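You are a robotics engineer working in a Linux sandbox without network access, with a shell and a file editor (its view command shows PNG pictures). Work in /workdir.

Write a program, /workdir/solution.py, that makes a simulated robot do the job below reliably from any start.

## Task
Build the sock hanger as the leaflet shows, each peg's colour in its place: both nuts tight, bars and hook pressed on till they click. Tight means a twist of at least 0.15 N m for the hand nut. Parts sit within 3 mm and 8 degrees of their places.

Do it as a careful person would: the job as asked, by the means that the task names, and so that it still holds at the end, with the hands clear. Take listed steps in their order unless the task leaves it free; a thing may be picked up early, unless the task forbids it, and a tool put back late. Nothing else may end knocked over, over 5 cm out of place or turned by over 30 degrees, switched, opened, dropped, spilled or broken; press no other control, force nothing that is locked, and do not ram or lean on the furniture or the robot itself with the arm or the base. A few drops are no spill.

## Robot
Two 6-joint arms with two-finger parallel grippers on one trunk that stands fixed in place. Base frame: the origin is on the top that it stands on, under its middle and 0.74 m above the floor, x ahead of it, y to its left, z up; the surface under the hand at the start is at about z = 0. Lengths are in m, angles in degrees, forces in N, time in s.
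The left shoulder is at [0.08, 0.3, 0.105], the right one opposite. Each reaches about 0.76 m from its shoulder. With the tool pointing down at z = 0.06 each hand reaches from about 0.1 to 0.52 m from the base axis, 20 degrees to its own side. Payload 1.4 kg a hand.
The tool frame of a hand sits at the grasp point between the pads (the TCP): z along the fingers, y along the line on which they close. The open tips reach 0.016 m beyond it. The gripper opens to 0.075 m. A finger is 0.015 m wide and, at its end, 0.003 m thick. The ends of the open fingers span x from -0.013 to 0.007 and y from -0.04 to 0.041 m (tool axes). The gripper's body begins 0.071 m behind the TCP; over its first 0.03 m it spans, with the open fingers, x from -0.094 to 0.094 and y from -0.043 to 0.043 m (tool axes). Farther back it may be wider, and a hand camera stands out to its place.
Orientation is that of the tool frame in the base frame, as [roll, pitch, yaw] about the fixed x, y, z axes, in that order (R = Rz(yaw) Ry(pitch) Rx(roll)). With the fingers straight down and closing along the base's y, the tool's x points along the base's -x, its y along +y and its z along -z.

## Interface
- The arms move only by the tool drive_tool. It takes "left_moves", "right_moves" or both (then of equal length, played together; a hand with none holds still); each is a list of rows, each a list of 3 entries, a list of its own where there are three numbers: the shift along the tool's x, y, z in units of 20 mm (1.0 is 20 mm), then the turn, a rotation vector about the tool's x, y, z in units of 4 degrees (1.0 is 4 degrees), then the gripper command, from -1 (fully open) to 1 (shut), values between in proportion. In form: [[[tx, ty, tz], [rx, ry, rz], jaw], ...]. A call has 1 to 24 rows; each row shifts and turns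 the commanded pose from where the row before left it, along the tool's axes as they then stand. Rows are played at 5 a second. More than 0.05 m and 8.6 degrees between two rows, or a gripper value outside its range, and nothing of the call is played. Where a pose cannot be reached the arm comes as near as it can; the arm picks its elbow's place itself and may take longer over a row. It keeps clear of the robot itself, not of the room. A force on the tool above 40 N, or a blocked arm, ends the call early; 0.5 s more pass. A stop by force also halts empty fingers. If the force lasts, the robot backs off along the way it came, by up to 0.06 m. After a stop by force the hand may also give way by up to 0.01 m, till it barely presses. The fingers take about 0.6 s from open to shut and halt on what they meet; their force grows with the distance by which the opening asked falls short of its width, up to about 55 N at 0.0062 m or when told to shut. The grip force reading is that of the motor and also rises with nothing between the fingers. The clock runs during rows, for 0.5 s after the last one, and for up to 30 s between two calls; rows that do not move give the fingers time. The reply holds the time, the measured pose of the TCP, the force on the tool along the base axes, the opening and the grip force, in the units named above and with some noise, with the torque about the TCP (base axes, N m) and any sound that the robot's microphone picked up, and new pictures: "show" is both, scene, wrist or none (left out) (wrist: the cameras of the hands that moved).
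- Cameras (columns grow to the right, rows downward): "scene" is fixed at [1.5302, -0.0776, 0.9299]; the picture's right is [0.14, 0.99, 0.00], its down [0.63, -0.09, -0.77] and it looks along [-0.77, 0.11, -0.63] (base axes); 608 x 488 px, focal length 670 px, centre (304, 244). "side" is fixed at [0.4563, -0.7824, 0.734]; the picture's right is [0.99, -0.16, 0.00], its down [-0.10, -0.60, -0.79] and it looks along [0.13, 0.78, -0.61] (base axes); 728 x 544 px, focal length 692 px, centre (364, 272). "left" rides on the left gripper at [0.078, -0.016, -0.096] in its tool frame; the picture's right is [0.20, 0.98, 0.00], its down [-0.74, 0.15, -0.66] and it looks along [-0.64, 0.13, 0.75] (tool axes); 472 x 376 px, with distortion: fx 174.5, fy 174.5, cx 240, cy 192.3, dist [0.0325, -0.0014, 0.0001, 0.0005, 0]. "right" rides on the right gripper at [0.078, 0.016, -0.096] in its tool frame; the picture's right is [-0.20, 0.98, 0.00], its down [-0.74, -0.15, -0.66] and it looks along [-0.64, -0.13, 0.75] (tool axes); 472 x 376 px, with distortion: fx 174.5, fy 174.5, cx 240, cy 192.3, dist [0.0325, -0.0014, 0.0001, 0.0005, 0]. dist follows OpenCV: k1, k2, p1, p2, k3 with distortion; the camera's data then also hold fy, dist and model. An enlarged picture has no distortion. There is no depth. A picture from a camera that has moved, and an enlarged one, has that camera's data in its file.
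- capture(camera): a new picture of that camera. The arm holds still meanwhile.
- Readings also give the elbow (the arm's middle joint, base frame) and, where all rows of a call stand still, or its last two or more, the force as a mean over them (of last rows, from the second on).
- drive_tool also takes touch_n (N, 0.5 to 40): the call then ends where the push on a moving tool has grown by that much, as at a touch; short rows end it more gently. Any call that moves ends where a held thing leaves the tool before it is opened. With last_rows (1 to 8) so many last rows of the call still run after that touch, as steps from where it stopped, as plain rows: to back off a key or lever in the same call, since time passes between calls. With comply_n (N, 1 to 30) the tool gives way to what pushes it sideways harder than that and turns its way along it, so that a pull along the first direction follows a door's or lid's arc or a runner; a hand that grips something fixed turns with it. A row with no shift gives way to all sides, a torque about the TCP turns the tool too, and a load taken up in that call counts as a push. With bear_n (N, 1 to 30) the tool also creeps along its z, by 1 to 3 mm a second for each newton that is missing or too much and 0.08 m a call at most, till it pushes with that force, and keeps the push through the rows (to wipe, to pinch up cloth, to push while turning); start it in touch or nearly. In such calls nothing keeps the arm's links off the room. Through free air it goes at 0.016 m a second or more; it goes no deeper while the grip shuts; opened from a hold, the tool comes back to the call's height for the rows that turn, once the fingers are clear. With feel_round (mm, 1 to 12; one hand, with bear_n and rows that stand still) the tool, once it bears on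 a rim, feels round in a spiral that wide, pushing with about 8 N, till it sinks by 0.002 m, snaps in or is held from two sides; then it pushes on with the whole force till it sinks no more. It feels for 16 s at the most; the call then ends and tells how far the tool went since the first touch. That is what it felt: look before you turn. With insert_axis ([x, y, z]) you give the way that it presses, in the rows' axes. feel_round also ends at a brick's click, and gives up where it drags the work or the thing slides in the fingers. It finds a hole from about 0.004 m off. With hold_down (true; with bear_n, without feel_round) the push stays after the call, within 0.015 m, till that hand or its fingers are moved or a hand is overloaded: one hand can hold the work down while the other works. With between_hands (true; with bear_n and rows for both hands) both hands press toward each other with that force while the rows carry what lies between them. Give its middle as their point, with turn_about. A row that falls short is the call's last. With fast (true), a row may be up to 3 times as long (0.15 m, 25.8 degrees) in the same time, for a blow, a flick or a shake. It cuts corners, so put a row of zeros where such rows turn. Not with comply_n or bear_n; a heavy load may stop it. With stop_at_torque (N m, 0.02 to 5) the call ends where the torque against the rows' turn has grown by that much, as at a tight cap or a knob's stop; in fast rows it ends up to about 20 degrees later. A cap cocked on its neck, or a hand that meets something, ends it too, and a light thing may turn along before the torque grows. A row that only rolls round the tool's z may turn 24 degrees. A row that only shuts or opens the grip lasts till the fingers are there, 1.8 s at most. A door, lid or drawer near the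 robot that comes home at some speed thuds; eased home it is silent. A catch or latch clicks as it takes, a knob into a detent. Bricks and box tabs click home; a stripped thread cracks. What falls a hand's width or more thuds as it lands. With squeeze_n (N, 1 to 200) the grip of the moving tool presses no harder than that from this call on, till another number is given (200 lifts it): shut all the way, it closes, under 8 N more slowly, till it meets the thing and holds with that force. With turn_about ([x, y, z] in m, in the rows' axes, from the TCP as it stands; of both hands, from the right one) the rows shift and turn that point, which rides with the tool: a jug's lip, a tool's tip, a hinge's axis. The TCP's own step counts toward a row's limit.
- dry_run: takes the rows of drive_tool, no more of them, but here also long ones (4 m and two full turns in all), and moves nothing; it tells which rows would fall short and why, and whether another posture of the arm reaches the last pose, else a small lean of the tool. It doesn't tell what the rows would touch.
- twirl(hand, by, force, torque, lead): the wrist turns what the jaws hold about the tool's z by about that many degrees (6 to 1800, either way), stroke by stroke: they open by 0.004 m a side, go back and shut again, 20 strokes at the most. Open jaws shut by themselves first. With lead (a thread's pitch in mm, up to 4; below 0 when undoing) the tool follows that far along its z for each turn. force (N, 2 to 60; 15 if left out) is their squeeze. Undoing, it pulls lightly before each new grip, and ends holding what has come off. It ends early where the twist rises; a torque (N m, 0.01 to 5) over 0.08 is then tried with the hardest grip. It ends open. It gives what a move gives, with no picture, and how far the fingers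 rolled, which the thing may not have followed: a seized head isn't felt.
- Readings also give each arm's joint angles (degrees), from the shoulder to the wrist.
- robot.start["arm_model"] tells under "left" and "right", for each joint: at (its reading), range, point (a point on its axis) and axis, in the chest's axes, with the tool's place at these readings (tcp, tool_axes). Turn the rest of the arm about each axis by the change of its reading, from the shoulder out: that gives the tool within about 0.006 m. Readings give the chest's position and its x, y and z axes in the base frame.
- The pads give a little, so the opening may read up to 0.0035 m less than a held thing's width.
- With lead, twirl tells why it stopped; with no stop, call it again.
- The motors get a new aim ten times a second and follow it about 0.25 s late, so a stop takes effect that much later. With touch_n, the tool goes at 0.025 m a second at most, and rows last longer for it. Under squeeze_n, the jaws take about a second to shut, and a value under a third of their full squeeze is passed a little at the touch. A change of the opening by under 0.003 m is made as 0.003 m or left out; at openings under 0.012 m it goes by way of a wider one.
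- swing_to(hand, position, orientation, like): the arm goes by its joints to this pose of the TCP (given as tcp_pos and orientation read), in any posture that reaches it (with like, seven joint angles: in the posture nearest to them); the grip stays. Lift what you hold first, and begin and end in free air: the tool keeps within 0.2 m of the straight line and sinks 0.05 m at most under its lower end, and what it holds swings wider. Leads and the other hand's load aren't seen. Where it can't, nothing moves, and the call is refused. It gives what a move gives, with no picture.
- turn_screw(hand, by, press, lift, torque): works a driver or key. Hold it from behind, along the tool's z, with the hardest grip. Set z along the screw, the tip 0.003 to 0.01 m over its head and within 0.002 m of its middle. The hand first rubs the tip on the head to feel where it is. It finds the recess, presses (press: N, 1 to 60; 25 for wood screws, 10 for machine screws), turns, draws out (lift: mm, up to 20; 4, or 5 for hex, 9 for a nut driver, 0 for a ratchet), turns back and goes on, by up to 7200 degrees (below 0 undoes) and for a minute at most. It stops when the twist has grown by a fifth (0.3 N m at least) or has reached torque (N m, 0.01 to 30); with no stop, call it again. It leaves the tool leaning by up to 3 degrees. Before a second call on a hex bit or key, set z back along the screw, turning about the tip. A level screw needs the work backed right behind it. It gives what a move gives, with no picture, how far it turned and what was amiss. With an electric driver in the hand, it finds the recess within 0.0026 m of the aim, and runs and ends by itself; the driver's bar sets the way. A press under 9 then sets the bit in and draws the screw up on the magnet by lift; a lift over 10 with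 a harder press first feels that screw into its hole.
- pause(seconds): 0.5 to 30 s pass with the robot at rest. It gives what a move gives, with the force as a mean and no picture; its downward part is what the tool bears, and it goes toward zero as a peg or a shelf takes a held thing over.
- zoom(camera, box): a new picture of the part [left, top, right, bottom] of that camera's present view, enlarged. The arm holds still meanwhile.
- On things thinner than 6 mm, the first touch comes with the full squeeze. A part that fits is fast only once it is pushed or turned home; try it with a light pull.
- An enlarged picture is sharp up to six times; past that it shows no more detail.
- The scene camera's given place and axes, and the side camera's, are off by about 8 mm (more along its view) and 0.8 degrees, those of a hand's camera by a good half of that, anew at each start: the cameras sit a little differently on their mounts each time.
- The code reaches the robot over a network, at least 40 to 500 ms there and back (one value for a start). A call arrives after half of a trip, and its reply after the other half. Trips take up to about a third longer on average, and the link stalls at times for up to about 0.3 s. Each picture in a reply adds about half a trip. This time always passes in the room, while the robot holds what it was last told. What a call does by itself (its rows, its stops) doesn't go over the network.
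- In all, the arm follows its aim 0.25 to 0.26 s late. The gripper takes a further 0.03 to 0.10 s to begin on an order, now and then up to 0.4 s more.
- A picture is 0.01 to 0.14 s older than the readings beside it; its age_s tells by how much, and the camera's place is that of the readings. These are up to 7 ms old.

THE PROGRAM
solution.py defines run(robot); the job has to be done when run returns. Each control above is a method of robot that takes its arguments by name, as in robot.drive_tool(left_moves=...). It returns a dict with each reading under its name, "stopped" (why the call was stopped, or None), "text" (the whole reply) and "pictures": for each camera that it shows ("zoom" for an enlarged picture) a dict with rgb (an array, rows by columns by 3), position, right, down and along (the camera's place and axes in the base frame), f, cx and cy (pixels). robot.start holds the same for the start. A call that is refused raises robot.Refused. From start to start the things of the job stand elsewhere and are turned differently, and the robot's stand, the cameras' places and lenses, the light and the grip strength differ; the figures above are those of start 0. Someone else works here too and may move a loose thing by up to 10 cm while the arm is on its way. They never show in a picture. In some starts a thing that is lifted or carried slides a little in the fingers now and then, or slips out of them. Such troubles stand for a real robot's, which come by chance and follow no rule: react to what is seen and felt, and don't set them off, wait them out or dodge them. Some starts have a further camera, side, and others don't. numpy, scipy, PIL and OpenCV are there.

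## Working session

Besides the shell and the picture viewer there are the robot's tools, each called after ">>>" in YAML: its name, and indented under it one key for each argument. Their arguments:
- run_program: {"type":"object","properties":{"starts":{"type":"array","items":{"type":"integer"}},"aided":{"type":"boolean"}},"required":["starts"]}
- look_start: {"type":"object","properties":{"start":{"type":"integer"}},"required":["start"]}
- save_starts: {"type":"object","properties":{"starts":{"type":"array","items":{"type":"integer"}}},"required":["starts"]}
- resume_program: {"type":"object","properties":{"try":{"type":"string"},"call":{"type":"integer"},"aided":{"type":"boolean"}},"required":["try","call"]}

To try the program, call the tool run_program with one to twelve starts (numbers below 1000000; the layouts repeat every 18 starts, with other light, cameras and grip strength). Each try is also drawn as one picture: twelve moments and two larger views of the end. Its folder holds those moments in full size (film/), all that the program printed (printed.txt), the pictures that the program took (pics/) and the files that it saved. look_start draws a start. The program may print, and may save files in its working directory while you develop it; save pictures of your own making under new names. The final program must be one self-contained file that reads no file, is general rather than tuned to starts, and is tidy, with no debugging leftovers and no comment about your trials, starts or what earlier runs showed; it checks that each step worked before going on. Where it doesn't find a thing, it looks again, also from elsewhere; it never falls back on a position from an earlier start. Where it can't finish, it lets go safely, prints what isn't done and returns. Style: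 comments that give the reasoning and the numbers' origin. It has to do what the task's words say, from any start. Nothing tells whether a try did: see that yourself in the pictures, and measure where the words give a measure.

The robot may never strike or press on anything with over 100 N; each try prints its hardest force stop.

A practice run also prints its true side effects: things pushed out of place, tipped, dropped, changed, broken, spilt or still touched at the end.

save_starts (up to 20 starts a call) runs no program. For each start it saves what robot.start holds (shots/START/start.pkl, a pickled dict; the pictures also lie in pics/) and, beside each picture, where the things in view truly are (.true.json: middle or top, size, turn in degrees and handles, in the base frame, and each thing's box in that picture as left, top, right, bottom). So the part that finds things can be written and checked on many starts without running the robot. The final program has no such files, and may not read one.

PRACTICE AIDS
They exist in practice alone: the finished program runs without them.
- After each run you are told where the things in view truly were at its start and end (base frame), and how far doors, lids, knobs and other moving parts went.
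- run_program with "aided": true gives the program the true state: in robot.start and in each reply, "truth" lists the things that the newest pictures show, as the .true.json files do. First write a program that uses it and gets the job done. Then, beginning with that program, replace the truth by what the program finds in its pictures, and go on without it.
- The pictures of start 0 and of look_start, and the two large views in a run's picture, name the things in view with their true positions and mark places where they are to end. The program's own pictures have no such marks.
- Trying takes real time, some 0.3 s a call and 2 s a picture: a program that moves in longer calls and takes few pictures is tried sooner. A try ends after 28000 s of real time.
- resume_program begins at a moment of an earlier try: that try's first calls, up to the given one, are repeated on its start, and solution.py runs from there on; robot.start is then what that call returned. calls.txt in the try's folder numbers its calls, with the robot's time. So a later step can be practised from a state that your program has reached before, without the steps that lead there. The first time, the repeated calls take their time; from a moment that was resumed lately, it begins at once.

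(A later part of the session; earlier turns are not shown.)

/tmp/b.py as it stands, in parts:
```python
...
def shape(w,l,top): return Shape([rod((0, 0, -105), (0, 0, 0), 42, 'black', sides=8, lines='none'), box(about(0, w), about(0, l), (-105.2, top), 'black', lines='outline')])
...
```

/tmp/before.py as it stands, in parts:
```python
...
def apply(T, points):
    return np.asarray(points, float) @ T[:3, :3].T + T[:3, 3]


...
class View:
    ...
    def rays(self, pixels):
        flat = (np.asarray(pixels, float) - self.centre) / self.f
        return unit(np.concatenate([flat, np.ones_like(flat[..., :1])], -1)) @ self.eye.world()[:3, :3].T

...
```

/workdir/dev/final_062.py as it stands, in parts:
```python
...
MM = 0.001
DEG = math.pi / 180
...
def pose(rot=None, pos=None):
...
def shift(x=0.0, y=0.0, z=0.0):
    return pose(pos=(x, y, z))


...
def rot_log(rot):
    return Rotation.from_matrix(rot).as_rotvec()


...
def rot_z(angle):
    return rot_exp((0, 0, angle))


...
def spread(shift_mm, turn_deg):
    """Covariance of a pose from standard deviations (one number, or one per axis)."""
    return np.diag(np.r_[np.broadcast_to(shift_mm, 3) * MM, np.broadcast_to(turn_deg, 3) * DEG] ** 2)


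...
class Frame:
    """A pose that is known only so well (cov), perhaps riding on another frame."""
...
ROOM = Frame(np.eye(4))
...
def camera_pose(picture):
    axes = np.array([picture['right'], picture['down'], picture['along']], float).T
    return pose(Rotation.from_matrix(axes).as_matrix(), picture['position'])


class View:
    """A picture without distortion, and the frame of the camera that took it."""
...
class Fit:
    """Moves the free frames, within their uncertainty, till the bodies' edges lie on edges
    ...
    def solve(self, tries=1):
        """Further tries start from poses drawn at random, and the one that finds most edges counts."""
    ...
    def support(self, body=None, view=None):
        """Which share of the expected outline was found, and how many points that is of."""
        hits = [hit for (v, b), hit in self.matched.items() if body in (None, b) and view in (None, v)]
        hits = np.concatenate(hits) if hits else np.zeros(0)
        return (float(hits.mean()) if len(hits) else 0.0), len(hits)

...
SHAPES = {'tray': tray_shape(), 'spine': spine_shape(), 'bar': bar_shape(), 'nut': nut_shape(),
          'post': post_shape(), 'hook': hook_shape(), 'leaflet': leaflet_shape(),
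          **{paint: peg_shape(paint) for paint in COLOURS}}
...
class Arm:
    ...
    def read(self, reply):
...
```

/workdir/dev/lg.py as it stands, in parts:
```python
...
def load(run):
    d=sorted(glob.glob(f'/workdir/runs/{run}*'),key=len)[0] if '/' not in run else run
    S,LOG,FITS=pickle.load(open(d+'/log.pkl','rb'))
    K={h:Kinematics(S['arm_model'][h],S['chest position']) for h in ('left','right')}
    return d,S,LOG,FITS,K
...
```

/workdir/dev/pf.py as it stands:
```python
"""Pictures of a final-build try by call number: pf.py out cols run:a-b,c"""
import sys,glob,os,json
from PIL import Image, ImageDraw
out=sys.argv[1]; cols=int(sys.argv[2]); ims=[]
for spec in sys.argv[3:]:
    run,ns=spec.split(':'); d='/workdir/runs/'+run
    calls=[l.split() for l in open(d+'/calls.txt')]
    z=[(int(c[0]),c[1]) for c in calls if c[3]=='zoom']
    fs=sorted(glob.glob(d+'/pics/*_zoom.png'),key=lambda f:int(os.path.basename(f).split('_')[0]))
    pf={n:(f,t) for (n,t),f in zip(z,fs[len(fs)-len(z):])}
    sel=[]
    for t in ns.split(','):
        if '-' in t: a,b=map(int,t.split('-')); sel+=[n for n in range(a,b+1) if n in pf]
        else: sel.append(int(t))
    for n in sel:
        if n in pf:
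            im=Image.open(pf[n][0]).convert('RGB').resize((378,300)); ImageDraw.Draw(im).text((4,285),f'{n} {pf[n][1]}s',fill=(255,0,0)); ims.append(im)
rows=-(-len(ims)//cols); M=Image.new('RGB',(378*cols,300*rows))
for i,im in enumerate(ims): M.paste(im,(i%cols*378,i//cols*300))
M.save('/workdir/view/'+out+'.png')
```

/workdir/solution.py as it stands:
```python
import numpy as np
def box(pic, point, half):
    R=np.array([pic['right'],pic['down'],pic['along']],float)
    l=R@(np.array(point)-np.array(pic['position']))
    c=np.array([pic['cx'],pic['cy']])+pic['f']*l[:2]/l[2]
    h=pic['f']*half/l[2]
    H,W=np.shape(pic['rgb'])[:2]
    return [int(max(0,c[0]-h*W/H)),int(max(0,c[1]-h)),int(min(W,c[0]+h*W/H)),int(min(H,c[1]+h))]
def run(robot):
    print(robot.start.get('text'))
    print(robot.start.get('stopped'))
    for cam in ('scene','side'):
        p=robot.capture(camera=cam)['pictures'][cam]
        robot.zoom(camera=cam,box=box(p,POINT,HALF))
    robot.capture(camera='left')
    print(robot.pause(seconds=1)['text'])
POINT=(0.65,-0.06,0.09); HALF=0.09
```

View /workdir/view/m113.png

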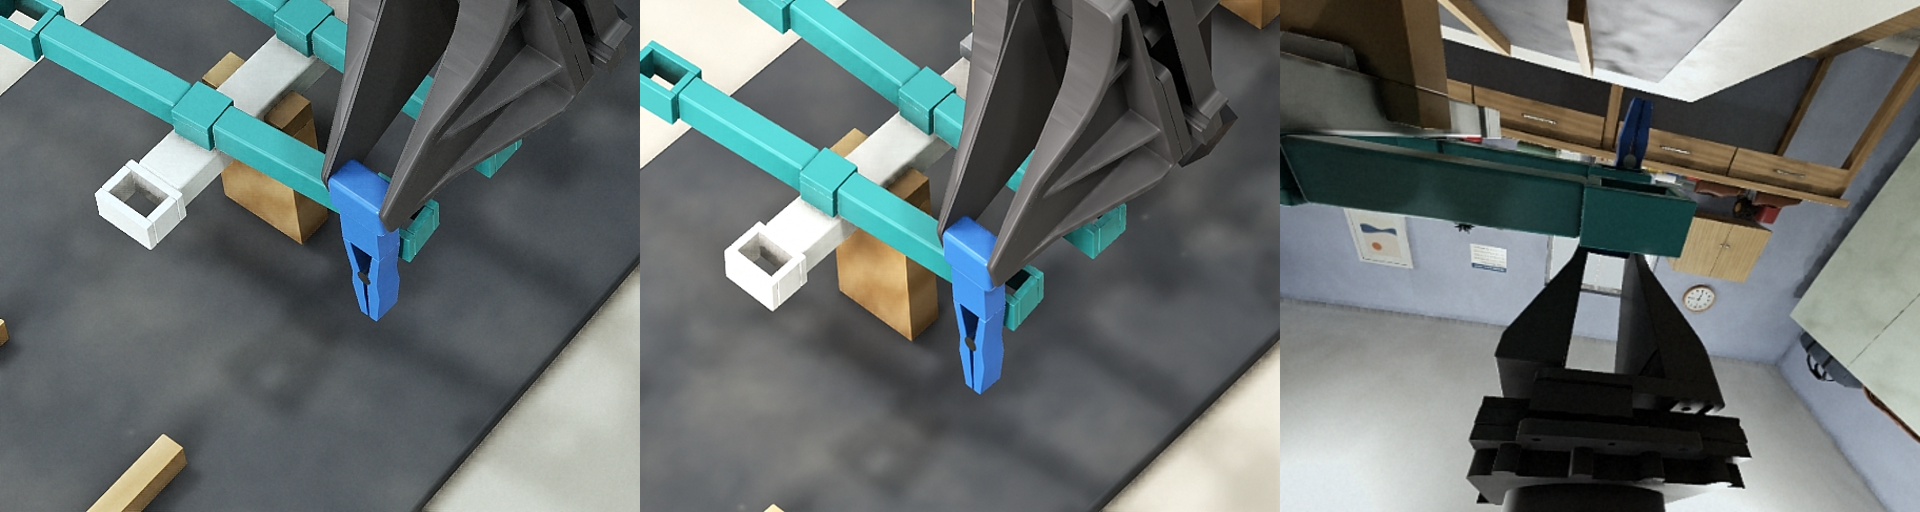

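```bash
cd /workdir; cp dev/final_062.py solution.py; sed -e 's/(378,300)/(630,500)/; s/378\*cols,300\*rows/630*cols,500*rows/; s/i%cols\*378,i\/\/cols\*300/i%cols*630,i\/\/cols*500/; s/(4,285)/(4,485)/' dev/pf.py > dev/pfl.py; python3 dev/pfl.py m114 3 062_start142:266,689,693,695,696,701,739,744,798; python3 dev/pfl.py m115 3 062_start134:968,976,977,982,983,985
```

```text
(no output)
```

View /workdir/view/m114.png

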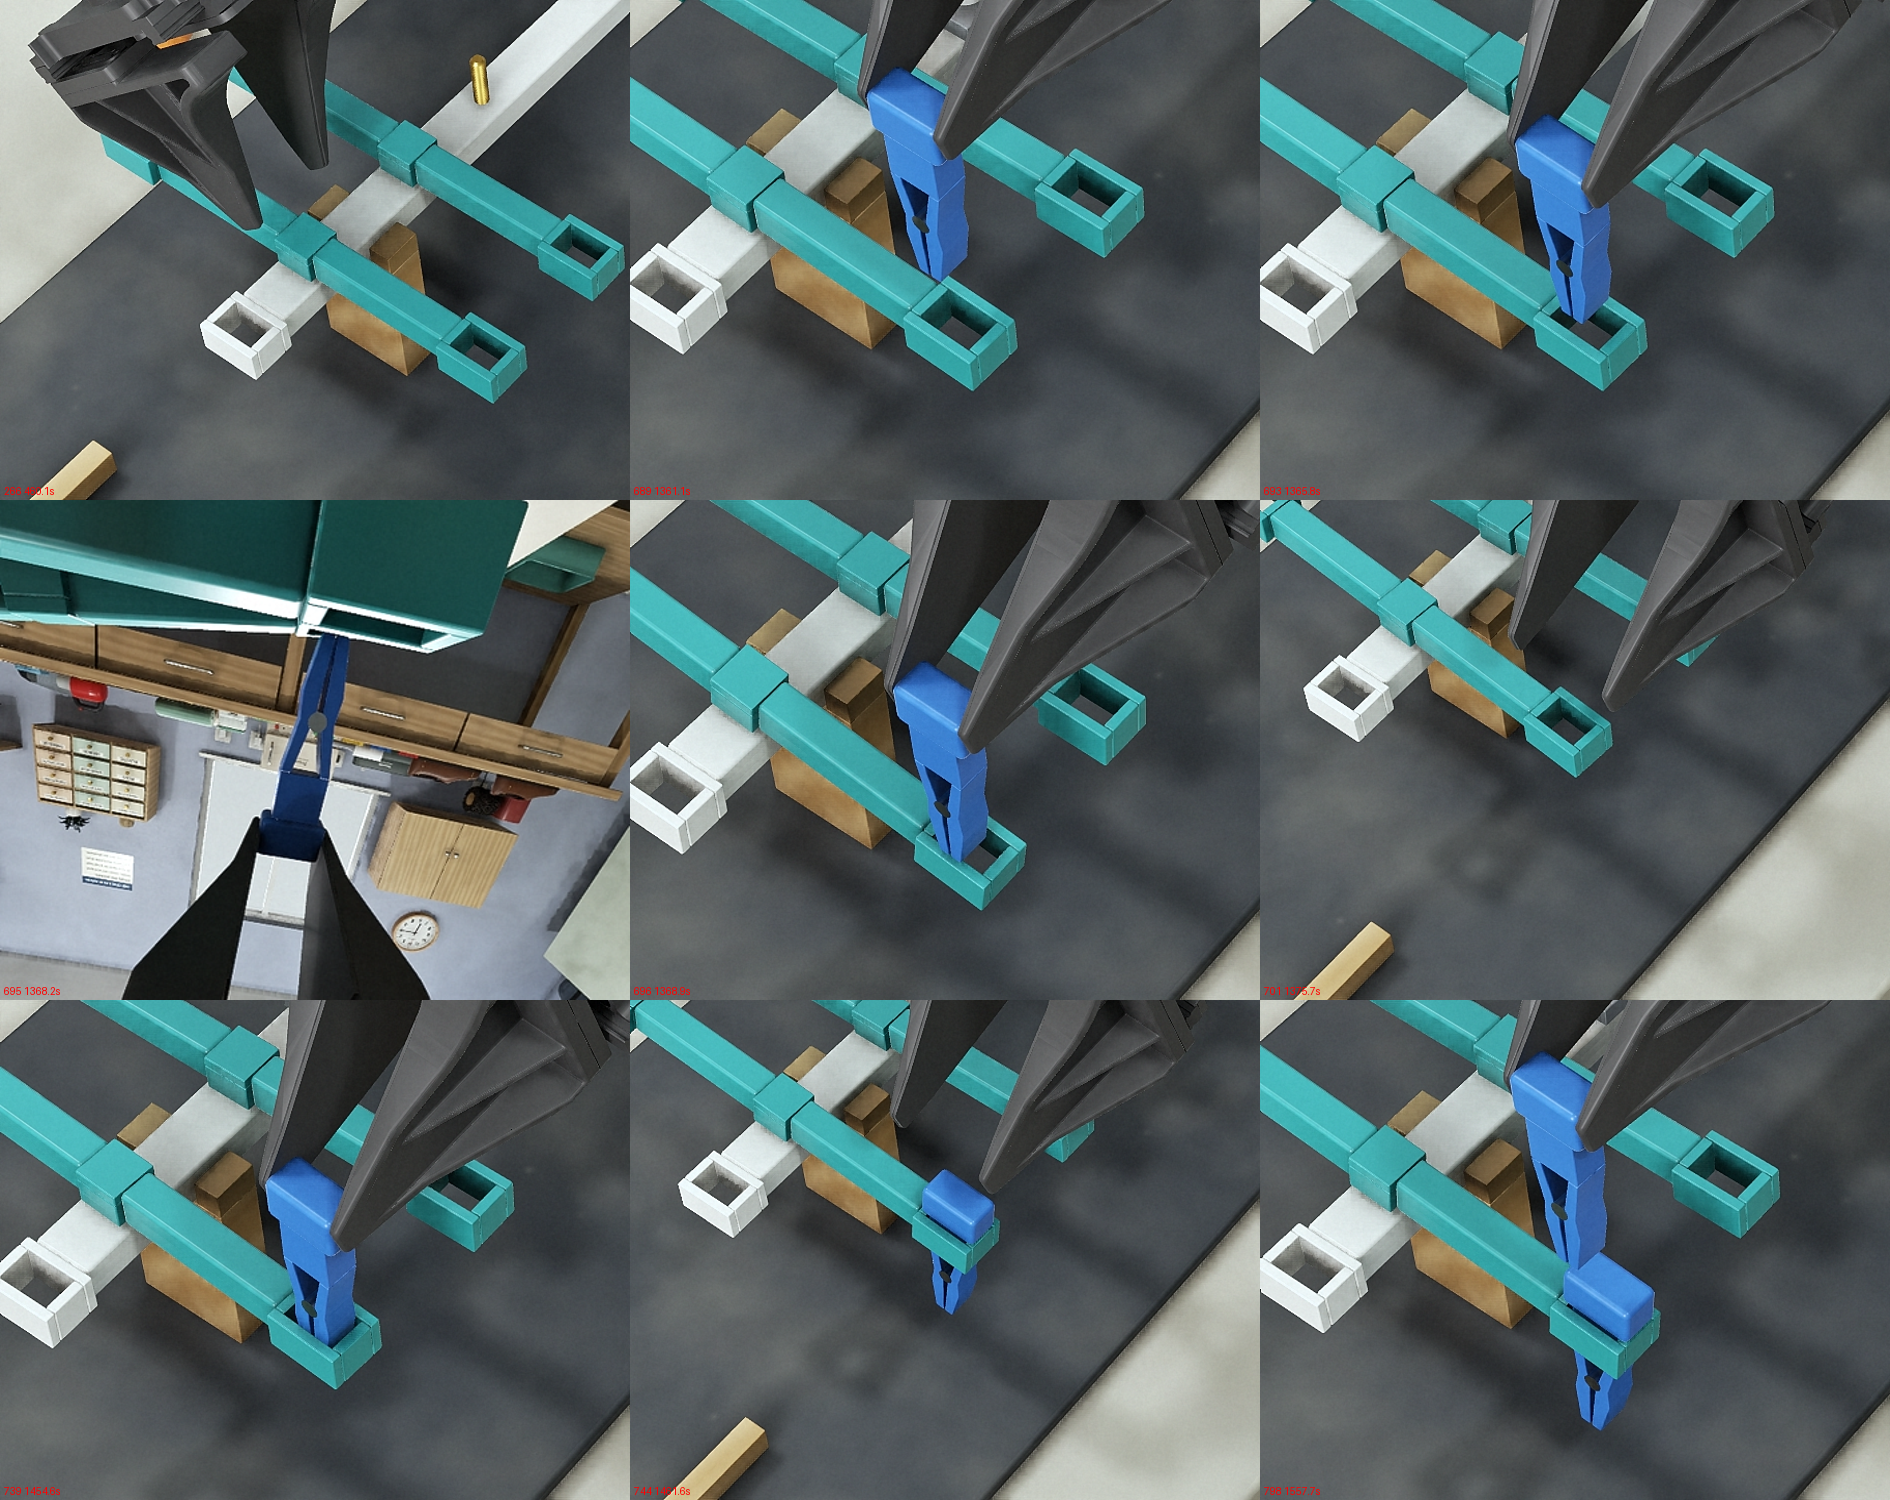

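View /workdir/view/m115.png

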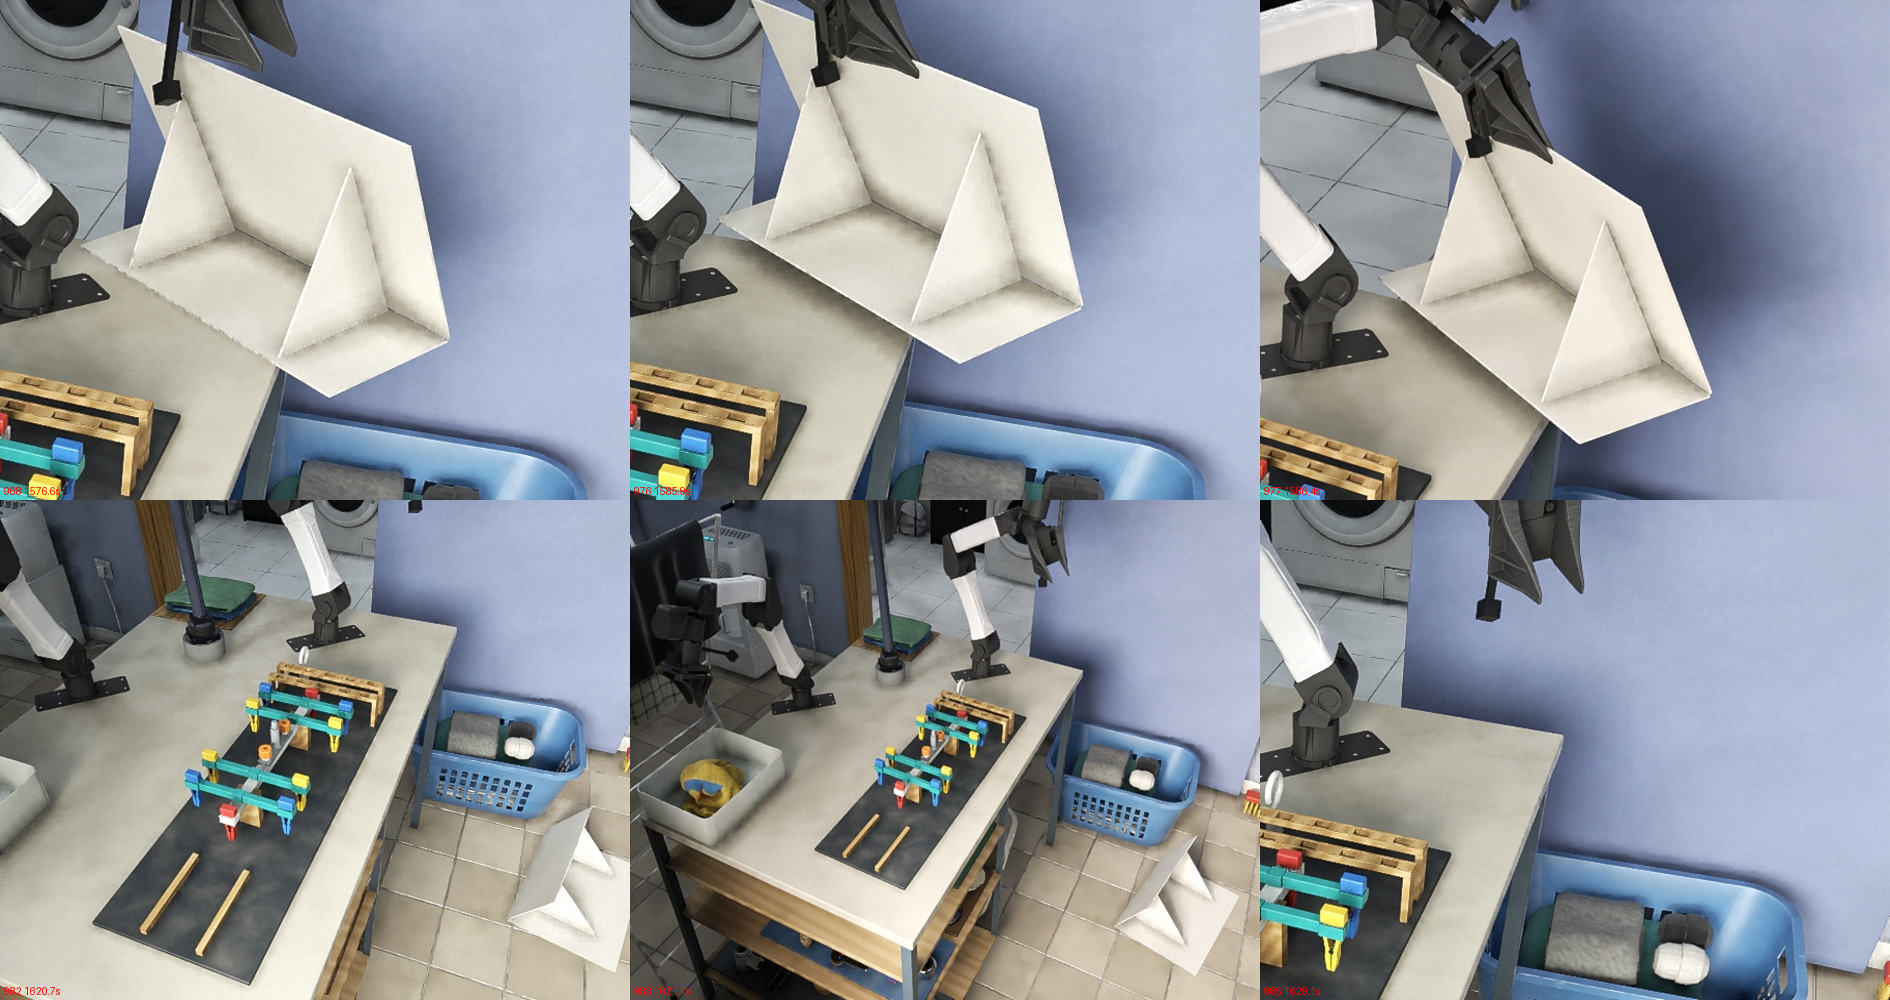

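```bash
cd /workdir; export OMP_NUM_THREADS=1 OPENBLAS_NUM_THREADS=1; cat > dev/barz.py <<'E'
"""Heights of the bars on the spine, from fixed-camera zooms of a final-build try: barz.py run n n n"""
import sys,glob,os,json
import numpy as np
from PIL import Image
exec(open('/workdir/dev/final_062.py').read())
np.set_printoptions(precision=1,suppress=True,linewidth=200)
KIT=pose(rot_z(-45*DEG),(0.5135,-0.0075,0))
def pics(run):
    d='/workdir/runs/'+run
    z=[int(c[0]) for c in (l.split() for l in open(d+'/calls.txt')) if c[3]=='zoom']
    fs=sorted(glob.glob(d+'/pics/*_zoom.png'),key=lambda f:int(os.path.basename(f).split('_')[0]))
    return dict(zip(z,fs[len(fs)-len(z):]))
def pic(f):
    p=json.load(open(f[:-4]+'.json')); p['rgb']=np.array(Image.open(f).convert('RGB')); return p
if __name__=='__main__':
    pf=pics(sys.argv[1])
    for n in map(int,sys.argv[2:]):
        p=pic(pf[n])
        cam=Frame(camera_pose(p),spread((8,8,14),0.8))
        tray=Frame(KIT.copy(),None,ROOM,SHAPES['tray'],'tray')
        spine=Frame(shift(z=.088),spread((.5,.5,.5),(1.5,.2,.2)),tray,SHAPES['spine'],'spine')
        bars=[Frame(shift(x*MM,0,0.001),spread((.2,.2,2.5),(2,1,1.5)),spine,SHAPES['bar'],'bar') for x in (-135,-80,80,135)]
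        sc=[tray,spine]+bars
        v=View(p,cam)
        Fit([v],sc,sc,[cam]).solve(8)
        cam.cov=spread((2,2,4),0.2)
        fit=Fit([v],sc,sc,[cam,spine]+bars).solve(3)
        print(n,round(fit.support()[0],2),'roll %.1f'%(rot_log(spine.T[:3,:3])[0]/DEG),[ (round(b.T[0,3]*1e3), round(b.T[2,3]*1e3,1), (rot_log(b.T[:3,:3])/DEG).round(1).tolist(), fit.support(b)[1]) for b in bars[2:]])
E
python3 dev/barz.py 062_start142 213 217 263 266 273 297 300 675 689 693 696 701 739 744
```

```text
213 0.99 roll -0.4 [(80, np.float64(1.5), [0.4, 0.9, -0.1], 166), (135, np.float64(1.1), [0.3, 0.9, -0.1], 169)]
217 0.88 roll -0.3 [(80, np.float64(1.3), [0.6, 0.8, -0.3], 162), (135, np.float64(1.1), [0.3, 1.0, -0.2], 166)]
263 0.87 roll -0.3 [(80, np.float64(1.5), [-0.3, 0.2, 0.3], 64), (135, np.float64(1.6), [0.1, 0.1, 0.2], 61)]
266 0.84 roll -0.5 [(80, np.float64(1.9), [-0.1, 1.1, 0.2], 166), (135, np.float64(1.8), [0.5, 1.8, -0.1], 168)]
273 0.91 roll -0.1 [(80, np.float64(1.4), [-0.1, 0.8, 0.2], 167), (135, np.float64(1.7), [0.0, 1.3, 0.1], 154)]
297 0.9 roll -0.1 [(80, np.float64(0.3), [-0.1, 0.4, 0.4], 64), (135, np.float64(1.2), [-0.1, 0.4, 0.2], 59)]
300 0.91 roll -0.1 [(80, np.float64(0.3), [0.0, 0.9, 0.2], 167), (135, np.float64(1.1), [-0.0, 1.1, 0.0], 170)]
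675 0.87 roll -0.4 [(80, np.float64(0.5), [0.1, 0.5, 0.5], 63), (135, np.float64(1.7), [-0.1, 0.3, -1.2], 59)]
689 0.82 roll -0.8 [(80, np.float64(1.2), [0.2, 1.1, 0.5], 150), (135, np.float64(1.5), [0.3, 1.3, -1.5], 152)]
693 0.82 roll -0.9 [(80, np.float64(1.0), [0.3, 0.9, 0.4], 150), (135, np.float64(1.5), [0.4, 1.4, -1.5], 152)]
696 0.78 roll -3.1 [(80, np.float64(1.2), [0.4, 0.9, 0.6], 148), (135, np.float64(2.8), [-6.7, 2.6, 0.4], 163)]
701 0.82 roll -0.4 [(80, np.float64(1.2), [-0.5, 0.5, 0.4], 94), (135, np.float64(1.6), [0.1, 0.5, -4.2], 136)]
739 0.79 roll -0.8 [(80, np.float64(1.0), [0.2, 0.9, 0.5], 146), (135, np.float64(1.7), [0.3, 1.5, -2.9], 152)]
744 0.81 roll -1.0 [(80, np.float64(1.3), [-0.1, 0.6, 0.4], 90), (135, np.float64(2.2), [-4.1, 0.4, -0.6], 142)]
```

```bash
cd /workdir; export OMP_NUM_THREADS=1 OPENBLAS_NUM_THREADS=1; python3 - <<'E'
import sys
sys.argv=['x']
__name__='m'
exec(open('/workdir/dev/barz.py').read())
pf=pics('062_start134')
p=pic(pf[983]); print({k:v for k,v in p.items() if k!='rgb'}, p['rgb'].shape)
v=View(p,Frame(camera_pose(p)))
H,W=p['rgb'].shape[:2]
def at(px,py,z):
    r=v.rays(np.array([(px-1260+630)*W/630 if False else (px-630)*W/630,(py-500)*H/500])); e=v.eye.T[:3,3]
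    w=e+r*(z-e[2])/r[2]; return (w*1e3).round(), (apply(inv(KIT),w)*1e3).round()
print('wall foot',at(1205,790,-0.74),at(1250,803,-0.74))
print('table corner',at(1082,670,0))
print('leaflet on floor',at(1180,920,-0.74))
E
```

```text
{'position': [1.8293, -0.4215, 1.1286], 'right': [0.3146, 0.9492, 0.0], 'down': [0.5659, -0.1875, -0.8028], 'along': [-0.7621, 0.2526, -0.5962], 'f': 747.3, 'cx': 364.0, 'cy': 272.0, 'age_s': 0.094} (544, 728, 3)
wall foot (array([  81., 1390., -740.]), array([-1294.,   682.,  -740.])) (array([ 214., 1526., -740.]), array([-1296.,   872.,  -740.]))
table corner (array([123., 646.,   0.]), array([-738.,  186.,    0.]))
leaflet on floor (array([ 638.,  874., -740.]), array([-536.,  712., -740.]))
```

```bash
cd /workdir; ls runs | awk -F_ '{print $1}' | uniq -c | tail -22 | awk '{printf "%s:%s ",$2,$1}'; echo; ls runs/0[45]*/trace.txt runs/06*/trace.txt | wc -l; grep -n "^press\|push\|^bar\| bar " runs/061_start124/trace.txt | sed -n 1,75p | cut -c1-190
```

```text
041:12 042:1 043:12 044:12 045:12 046:10 048:3 049:10 050:1 051:1 052:1 053:1 054:10 055:11 056:12 057:12 058:12 059:12 060:12 061:11 062:12 063:1 
141
74:[30 33s] locate bar 1.21 [ 223.29   -0.04   20.     -0.     -0.   -179.9 ]
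85:[30 33s] locate bar 1.16 [ 346.47   -0.07   20.     -0.     -0.   -179.84]
96:[30 33s] locate bar 1.16 [264.28  -0.14  20.    -0.     0.     0.08]
107:[30 33s] locate bar 1.22 [305.39   0.14  20.    -0.     0.     0.11]
187:[96 159s] plan bar 2.1 30 [('right', [223.0, -0.0, 20.0], (53, 90), 55), ('right', [-135.0, 0.0, 91.0], (53, 90), 89)]
199:[119 178s] bar [ 0.18  0.13  1.25 -0.15 -0.39  0.03] spine [-0.03 -0.04  0.12 -0.09 -0.01 -0.05]
200:[119 178s] plan bar 2.7 40 [('right', [264.0, -0.0, 20.0], (56, 90), 46), ('right', [-80.0, 0.0, 91.0], (56, 90), 93)]
212:[142 198s] bar [-0.24  0.32  1.18  0.13  0.64  0.07] spine [-0.37 -0.29 -0.09 -0.05  0.01 -0.06]
213:[142 198s] plan bar 4.0 44 [('right', [305.0, 0.0, 20.0], (50, 90), 37), ('right', [80.0, -0.0, 91.0], (50, 90), 86)]
225:[169 224s] bar [-0.26 -0.15  1.31 -0.3   0.8   0.18] spine [-0.06  0.03  0.18  0.37  0.05 -0.04]
226:[169 224s] plan bar 6.8 26 [('right', [346.0, -0.0, 20.0], (50, 90), 36), ('right', [135.0, -0.0, 91.0], (50, 90), 77)]
257:[202 251s] bar [-0.17 -0.44  1.43  0.2  -0.8   0.  ] spine [0.21 0.15 0.32 0.31 0.18 0.06]
260:[202 251s] press right bar (42, -90) 8.0 29.560144514460074 36
261:[202 251s] press left bar (0, 90) 15.7 34.0 57
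268:[225 280s]   push right 1.5 [-0.65 -1.02 -3.35] [-0.28  0.16 -0.02] [9.7 2.9 3.8] [ 0.04 -0.73  0.91 -0.09  0.17 -0.03]
269:[226 281s]   push left 1.5 [-0.61  0.1  -3.83] [0.03 0.2  0.06] [ 1.  -0.1 -1.1] [ 0.03 -0.6   0.34 -0.15  0.69 -0.18]
270:[227 282s]   push right 4 [  0.03  -1.47 -11.21] [-0.51  0.19 -0.23] [5.2 0.8 6.7] [-0.1   0.16  1.27  2.01  0.86 -0.07]
271:[228 282s]   push left 4 [ -0.85  -0.77 -12.21] [-0.17  0.54 -0.17] [ 2.2 -2.3  2.3] [-0.04 -0.13  0.43  0.4   1.01  0.22]
272:[229 283s]   push right 7 [ -1.44  -0.93 -11.75] [1.31 1.41 0.25] [2.8 1.6 7. ] [-0.35  1.83  1.72  4.52  0.99  0.62]
273:[230 284s]   push right 10 [ -1.81  -0.29 -13.53] [-2.06  0.64  0.05] [-2.4 -1.   9.4] [ 0.36  5.13  1.6   7.39  2.38 -0.58]
274:[231 285s]   push right 13 [ -2.52  -0.9  -14.44] [ 1.23 -0.91  0.33] [ 4.5  2.  12.3] [-0.37  3.95  3.98  8.73  1.8  -0.11]
275:[232 286s]   push right 14 [ -2.47  -0.66 -15.75] [-0.75  2.56  0.29] [-1.8 -1.  13.3] [-0.35  6.35  3.67  9.21  2.51  0.42]
276:[233 287s]   push right 15 [ -2.81  -0.65 -14.75] [-0.82 -0.59  0.26] [ 5.5  0.8 14.2] [ 0.48  5.08  4.01  9.95  3.35 -0.46]
277:[234 288s]   push right 16 [ -2.73  -0.78 -15.33] [1.53 0.71 0.22] [ 3.9  2.4 14.4] [-0.46  5.11  4.97 10.61  2.41  0.52]
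278:[235 289s]   push right 17 [ -3.36  -0.37 -16.83] [-1.84  2.07  0.54] [-3.7 -2.1 15.8] [ 0.38  7.71  3.95 11.35  4.13 -0.36]
279:[236 290s]   push right 18 [ -3.96  -1.12 -17.27] [ 0.39 -0.64  0.41] [ 4.1  0.6 16.9] [ 0.39  5.8   5.51 11.97  3.8  -0.31]
280:[237 290s]   push right 19 [ -3.91  -0.84 -18.24] [0.51 2.78 0.49] [-2.6  0.6 19. ] [-0.31  8.59  4.37 13.43  3.91  0.35]
281:[238 291s]   push right 20 [ -4.08  -0.3  -18.98] [-1.87  1.33  0.49] [-4.1 -2.1 19.3] [ 0.62  8.52  5.17 13.37  4.87 -0.61]
282:[239 292s]   push right 21 [ -3.48  -0.98 -18.36] [ 1.37 -0.19  0.26] [ 3.5  1.8 20.1] [-0.47  7.06  6.1  14.61  3.88  0.6 ]
283:[240 293s]   push right 22 [ -4.02  -0.76 -19.93] [-1.27  3.51  0.53] [-3.4 -0.6 20.3] [-0.1   9.25  5.66 14.34  4.85  0.16]
284:[241 294s]   push right 23 [ -4.35  -0.2  -18.67] [-0.28 -0.16  0.57] [ 3.4 -0.4 20.9] [ 0.54  7.81  6.28 15.77  4.93 -0.38]
285:[242 295s]   push right 24 [ -4.08  -0.58 -18.88] [1.09 1.56 0.29] [ 3.6  2.1 21.5] [-0.57  8.16  6.92 16.18  3.96  0.4 ]
286:[243 296s]   push right 25 [ -5.17  -0.61 -25.72] [-2.54  2.21  0.49] [-5.  -1.9 21.8] [ 0.36 10.46  5.2  17.14  5.34 -0.6 ]
287:[244 297s]   push right 26 [ -5.22   0.1  -19.13] [ 1.26 -0.21  0.74] [ 5.2  0.8 24.3] [ 0.31  8.99  7.17 18.57  5.27 -0.16]
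289:[245 298s]   push right 26.9 [-2.44  7.29 -5.76] [2.37 2.04 1.07] [-0.7 -0.7  1.5] None
290:[246 299s]   push right 25.0 [ -4.78   0.49 -19.5 ] [-2.28  0.22  0.5 ] [-2.8 -2.5 20.9] [ 0.21 10.14  5.08 18.29  4.48 -0.29]
291:[247 300s]   push right 25.0 [ -4.38   0.3  -19.2 ] [1.75 0.6  0.4 ] [ 4.2  2.  23.2] [-0.54  8.66  6.84 17.92  4.08  0.45]
292:[248 301s]   push right 25.0 [ -4.56  -0.04 -25.58] [-2.14  2.78  0.42] [-4.  -0.5 21.2] [-0.35 10.36  5.45 17.08  5.43 -0.62]
293:[249 302s]   push right 25.0 [ -4.73   0.33 -19.27] [ 0.47 -0.11  0.68] [ 4.1  1.1 22.7] [ 0.54  8.49  6.91 17.58  5.38 -0.35]
294:[250 303s]   push right 25.0 [ -4.67  -0.37 -25.9 ] [0.31 2.76 0.31] [-4.5 -0.1 22.5] [-0.48 10.37  5.64 18.22  4.63  0.15]
295:[251 304s]   push right 25.0 [ -4.85  -0.   -25.86] [-2.35  1.79  0.47] [-4.2 -2.4 22.5] [ 0.47 10.3   5.44 17.39  5.4  -0.65]
296:[252 304s]   push right 25.0 [ -4.29   0.28 -19.6 ] [ 1.46 -0.4   0.49] [ 3.   3.2 22.6] [-0.49  8.6   6.89 18.06  4.62 -0.13]
297:[253 305s]   push right 25.0 [ -4.59  -0.32 -25.85] [-1.51  3.19  0.41] [-4.5 -1.2 21.9] [-0.45 10.14  5.98 16.9   4.64  0.2 ]
298:[254 306s]   push right 25.0 [ -4.67  -0.02 -19.37] [-0.76 -0.03  0.53] [ 4.1  0.5 22.8] [ 0.48  8.57  6.73 16.96  5.04 -0.41]
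299:[255 307s]   push right 25.0 [ -4.48  -0.18 -19.56] [1.66 1.06 0.31] [ 4.2  2.7 21.6] [-0.59  9.01  6.1  18.16  4.08  0.37]
300:[256 308s]   push right 25.0 [ -5.3   -0.38 -25.98] [-2.41  2.78  0.66] [-4.4 -1.6 22. ] [ 0.41 10.26  5.53 16.89  5.74 -0.55]
301:[257 309s]   push right 17.0 [ -4.39  -0.42 -16.92] [-0.06  1.09  0.59] [ 3.4  0.3 17.8] [ 0.11  5.49  5.   10.96  4.06 -0.35]
302:[258 310s]   push right 9.0 [ -3.01   0.19 -12.94] [0.48 0.46 0.39] [-6.2 -1.7  5.3] [ 0.1   2.92  1.05  5.99  2.53 -0.47]
303:[259 310s]   push right 4 [ -1.06  -0.89 -12.56] [-0.34  0.76  0.16] [-0.3  0.9  7. ] [-0.14  2.21  1.54  2.07  1.65 -0.41]
304:[260 311s]   push left 7 [ -2.59  -0.71 -15.5 ] [ 1.11  2.26 -0.2 ] [-3.   2.8  5.1] [-0.23  2.55  0.49  0.56  0.78 -0.51]
305:[261 312s]   push left 10 [ -2.37  -1.41 -16.77] [-1.57  0.76 -0.09] [ 2.  -3.5  9.4] [0.67 1.73 2.03 0.44 2.43 0.53]
306:[262 313s]   push left 13 [ -3.03  -0.6  -18.79] [ 1.14 -0.11  0.24] [ 3.2 -1.  12.1] [-0.26  2.21  3.02  0.91  2.   -0.32]
307:[263 314s]   push left 14 [ -3.97  -1.33 -20.27] [-0.19  3.54 -0.1 ] [-5.4  3.3 10.6] [0.51 4.18 2.08 0.59 3.28 0.42]
308:[264 315s]   push left 15 [ -3.58  -1.13 -20.45] [-1.17 -0.32  0.05] [ 2.6 -4.6 13.4] [0.44 2.85 2.92 1.72 2.98 0.24]
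309:[265 316s]   push left 16 [ -4.47  -0.79 -21.39] [1.53 1.81 0.2 ] [-2.3  2.3 13.3] [-0.28  4.92  2.14  1.78  2.79 -0.31]
310:[266 316s]   push left 17 [ -5.02  -0.96 -21.9 ] [-1.55  2.74 -0.02] [-3.7  1.3 14.2] [0.5  5.12 2.21 1.54 3.49 0.36]
311:[267 317s]   push left 18 [ -4.57  -0.49 -21.99] [ 0.2  -0.56  0.21] [ 4.7 -2.5 15.7] [-0.31  3.82  3.09  2.72  2.73 -0.55]
312:[268 318s]   push left 19 [ -5.26  -0.35 -22.96] [ 0.58  3.74 -0.07] [-2.7  2.3 15.7] [-0.25  5.46  2.73  1.35  3.38 -0.52]
313:[269 319s]   push left 20 [ -5.27  -1.16 -22.94] [-1.66  1.03 -0.04] [ 3.1 -4.  17.1] [0.54 4.25 3.32 2.43 3.83 0.17]
314:[270 320s]   push left 21 [ -5.39  -0.49 -23.4 ] [ 0.89  1.19 -0.05] [ 3.5 -2.1 17.6] [-0.56  4.26  4.01  2.23  3.32 -1.04]
315:[271 321s]   push left 22 [ -6.05  -1.05 -24.67] [-0.61  4.13  0.02] [-4.   0.9 17.9] [0.59 6.18 3.04 1.82 4.78 0.49]
316:[272 322s]   push left 23 [ -6.98  -1.19 -25.89] [-0.59  0.83  0.1 ] [ 2.1 -3.5 19.4] [0.46 4.38 4.44 3.04 4.59 0.06]
317:[273 322s]   push left 24 [ -7.    -0.6  -25.49] [0.98 3.75 0.32] [-1.6  2.1 19.2] [-0.39  6.37  4.02  1.97  4.31 -0.42]
318:[274 323s]   push left 25 [ -6.86  -1.22 -25.57] [-1.47  3.18 -0.01] [-0.6 -0.6 18.6] [0.72 5.01 3.95 2.17 4.97 0.36]
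319:[275 324s]   push left 26 [ -8.18  -0.63 -28.08] [ 0.15  1.28 -0.  ] [ 4.2 -1.  21.7] [-0.56  5.26  4.64  3.67  4.06 -1.22]
320:[276 325s]   push left 27 [ -8.49  -0.03 -27.25] [0.08 5.33 0.13] [-1.8  2.  21.5] [-0.18  7.02  4.3   1.78  4.96 -0.38]
321:[277 326s]   push left 28 [ -8.92  -1.51 -29.08] [-1.44  2.04  0.03] [ 2.4 -3.7 22. ] [ 0.56  5.67  4.86  3.89  5.15 -0.04]
322:[278 327s]   push left 29 [ -7.74  -0.74 -27.82] [0.66 2.42 0.45] [ 0.8  1.5 20.4] [-0.68  6.41  4.17  3.97  4.8  -0.79]
324:[279 327s]   push left 30 [-10.43  -1.54 -32.4 ] [-1.38  5.63  0.13] [-3.7  0.6 22.4] [0.61 7.42 4.4  2.82 5.79 0.36]
325:[280 328s]   push left 22 [ -6.69  -0.82 -25.79] [-0.57  2.38  0.31] [ 6.1 -1.6 18.9] [-0.31  4.33  3.83  2.17  3.33 -0.44]
326:[281 329s]   push left 14 [ -2.98  -0.75 -20.66] [-0.5   1.37  0.27] [ 4.6 -2.8 12.7] [-0.29  2.21  2.55  0.71  1.81  0.37]
327:[282 330s]   push left 6 [ -1.68  -0.66 -16.49] [-0.34  0.67  0.22] [ 1.7 -1.8  7.3] [-0.33  0.37  1.84 -0.41  0.33  0.47]
328:[283 331s]   push left 4 [ -0.83  -0.31 -15.  ] [-0.21  0.05  0.23] [ 4.2 -3.5  5.8] [-0.31  0.26  1.06 -0.11 -0.03  0.52]
329:[284 332s]   push right 1.5 [-1.89 -2.72 -2.93] [-0.43  0.56  0.35] [-6.  -2.5  0.1] [ 0.42 -0.64 -0.26  0.65  1.23 -0.15]
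330:[285 332s]   push left 1.5 [-1.51  0.05 -4.65] [0.02 0.38 0.07] [-4.   3.3  0.1] [-0.21  1.19 -0.55  0.42 -0.26  0.43]
```

```bash
cd /workdir; awk '$1>=185 && $1<=400' runs/062_start141/calls.txt | awk '{printf "%s:%d:%s ", $1,$2,substr($4,1,2)}'
```

```text
185:314:zo 186:317:dr 187:317:zo 188:318:zo 189:319:zo 190:320:zo 191:324:dr 192:324:zo 193:325:zo 194:327:dr 195:327:zo 196:329:sw 197:331:dr 198:332:dr 199:334:dr 200:335:dr 201:336:zo 202:336:zo 203:337:zo 204:338:zo 205:339:zo 206:340:zo 207:343:dr 208:343:zo 209:344:zo 210:345:zo 211:346:zo 212:350:dr 213:350:zo 214:351:zo 215:353:dr 216:353:zo 217:355:sw 218:356:sw 219:358:dr 220:359:dr 221:361:dr 222:362:dr 223:363:zo 224:363:zo 225:364:zo 226:365:zo 227:366:zo 228:367:zo 229:379:dr 230:380:zo 231:380:zo 232:393:zo 233:394:zo 234:411:dr 235:412:pa 236:413:zo 237:413:zo 238:415:dr 239:417:pa 240:417:zo 241:419:sw 242:420:sw 243:421:sw 244:422:sw 245:423:sw 246:426:dr 247:427:dr 248:429:dr 249:437:dr 250:439:dr 251:440:sw 252:441:dr 253:442:sw 254:443:dr 255:445:sw 256:446:dr 257:452:sw 258:456:dr 259:458:dr 260:460:dr 261:461:dr 262:462:zo 263:462:zo 264:463:zo 265:464:zo 266:465:zo 267:466:zo 268:470:dr 269:470:zo 270:471:zo 271:472:zo 272:472:zo 273:490:dr 274:491:zo 275:491:zo 276:494:dr 277:494:zo 278:496:sw 279:498:dr 280:499:dr 281:500:dr 282:504:dr 283:505:zo 284:505:zo 285:506:zo 286:508:dr 287:509:dr 288:511:dr 289:511:zo 290:512:zo 291:515:pa 292:515:zo 293:516:zo 294:517:zo 295:518:zo 296:519:zo 297:520:zo 298:521:zo 299:521:zo 300:527:dr 301:532:dr 302:532:zo 303:533:zo 304:533:zo 305:534:zo 306:550:dr 307:555:dr 308:556:zo 309:556:zo 310:558:dr 311:558:zo 312:560:sw 313:561:sw 314:563:dr 315:564:dr 316:566:dr 317:571:dr 318:573:pa 319:574:zo 320:574:zo 321:575:zo 322:577:dr 323:579:dr 324:580:dr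 325:581:zo 326:581:zo 327:582:zo 328:583:zo 329:584:zo 330:584:zo 331:585:zo 332:586:zo 333:591:dr 334:591:zo 335:592:zo 336:593:zo 337:594:zo 338:612:dr 339:613:zo 340:613:zo 341:615:dr 342:616:zo 343:617:sw 344:618:sw 345:621:dr 346:622:dr 347:623:dr 348:630:dr 349:632:dr 350:632:zo 351:633:zo 352:633:zo 353:635:sw 354:636:zo 355:636:zo 356:638:sw 357:638:zo 358:639:zo 359:641:dr 360:642:dr 361:643:zo 362:643:zo 363:644:zo 364:645:zo 365:646:zo 366:646:zo 367:648:zo 368:648:zo 369:656:dr 370:658:dr 371:661:dr 372:662:zo 373:662:zo 374:666:dr 375:671:dr 376:671:zo 377:672:zo 378:674:dr 379:674:zo 380:675:sw 381:676:sw 382:679:dr 383:680:dr 384:681:dr 385:685:dr 386:685:zo 387:686:zo 388:686:zo 389:688:sw 390:689:zo 391:689:zo 392:691:sw 393:691:zo 394:692:zo 395:693:sw 396:694:zo 397:694:zo 398:696:dr 399:698:dr 400:698:zo 
```

```bash
cd /workdir && md5sum solution.py dev/final_062.py && diff -rq src dev/src_062; wc -l src/*.py solution.py; ls runs | tail -30
```

```text
90f001ff6b04ddf2954c0305c57da7e9  solution.py
90f001ff6b04ddf2954c0305c57da7e9  dev/final_062.py
   108 src/10_math.py
   137 src/20_shape.py
   345 src/30_vision.py
    98 src/40_kinematics.py
   132 src/50_things.py
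   325 src/60_arm.py
   244 src/70_cell.py
   546 src/75_finding.py
   722 src/80_handling.py
   298 src/85_job.py
  2928 solution.py
  5883 total
060_start18
060_start22
060_start25
060_start28
060_start29
060_start593456
061_start123
061_start124
061_start125
061_start126
061_start127
061_start128
061_start130
061_start131
061_start132
061_start28
061_start593456
062_start133
062_start134
062_start135
062_start136
062_start137
062_start138
062_start139
062_start140
062_start141
062_start142
062_start143
062_start144
063_start142
```

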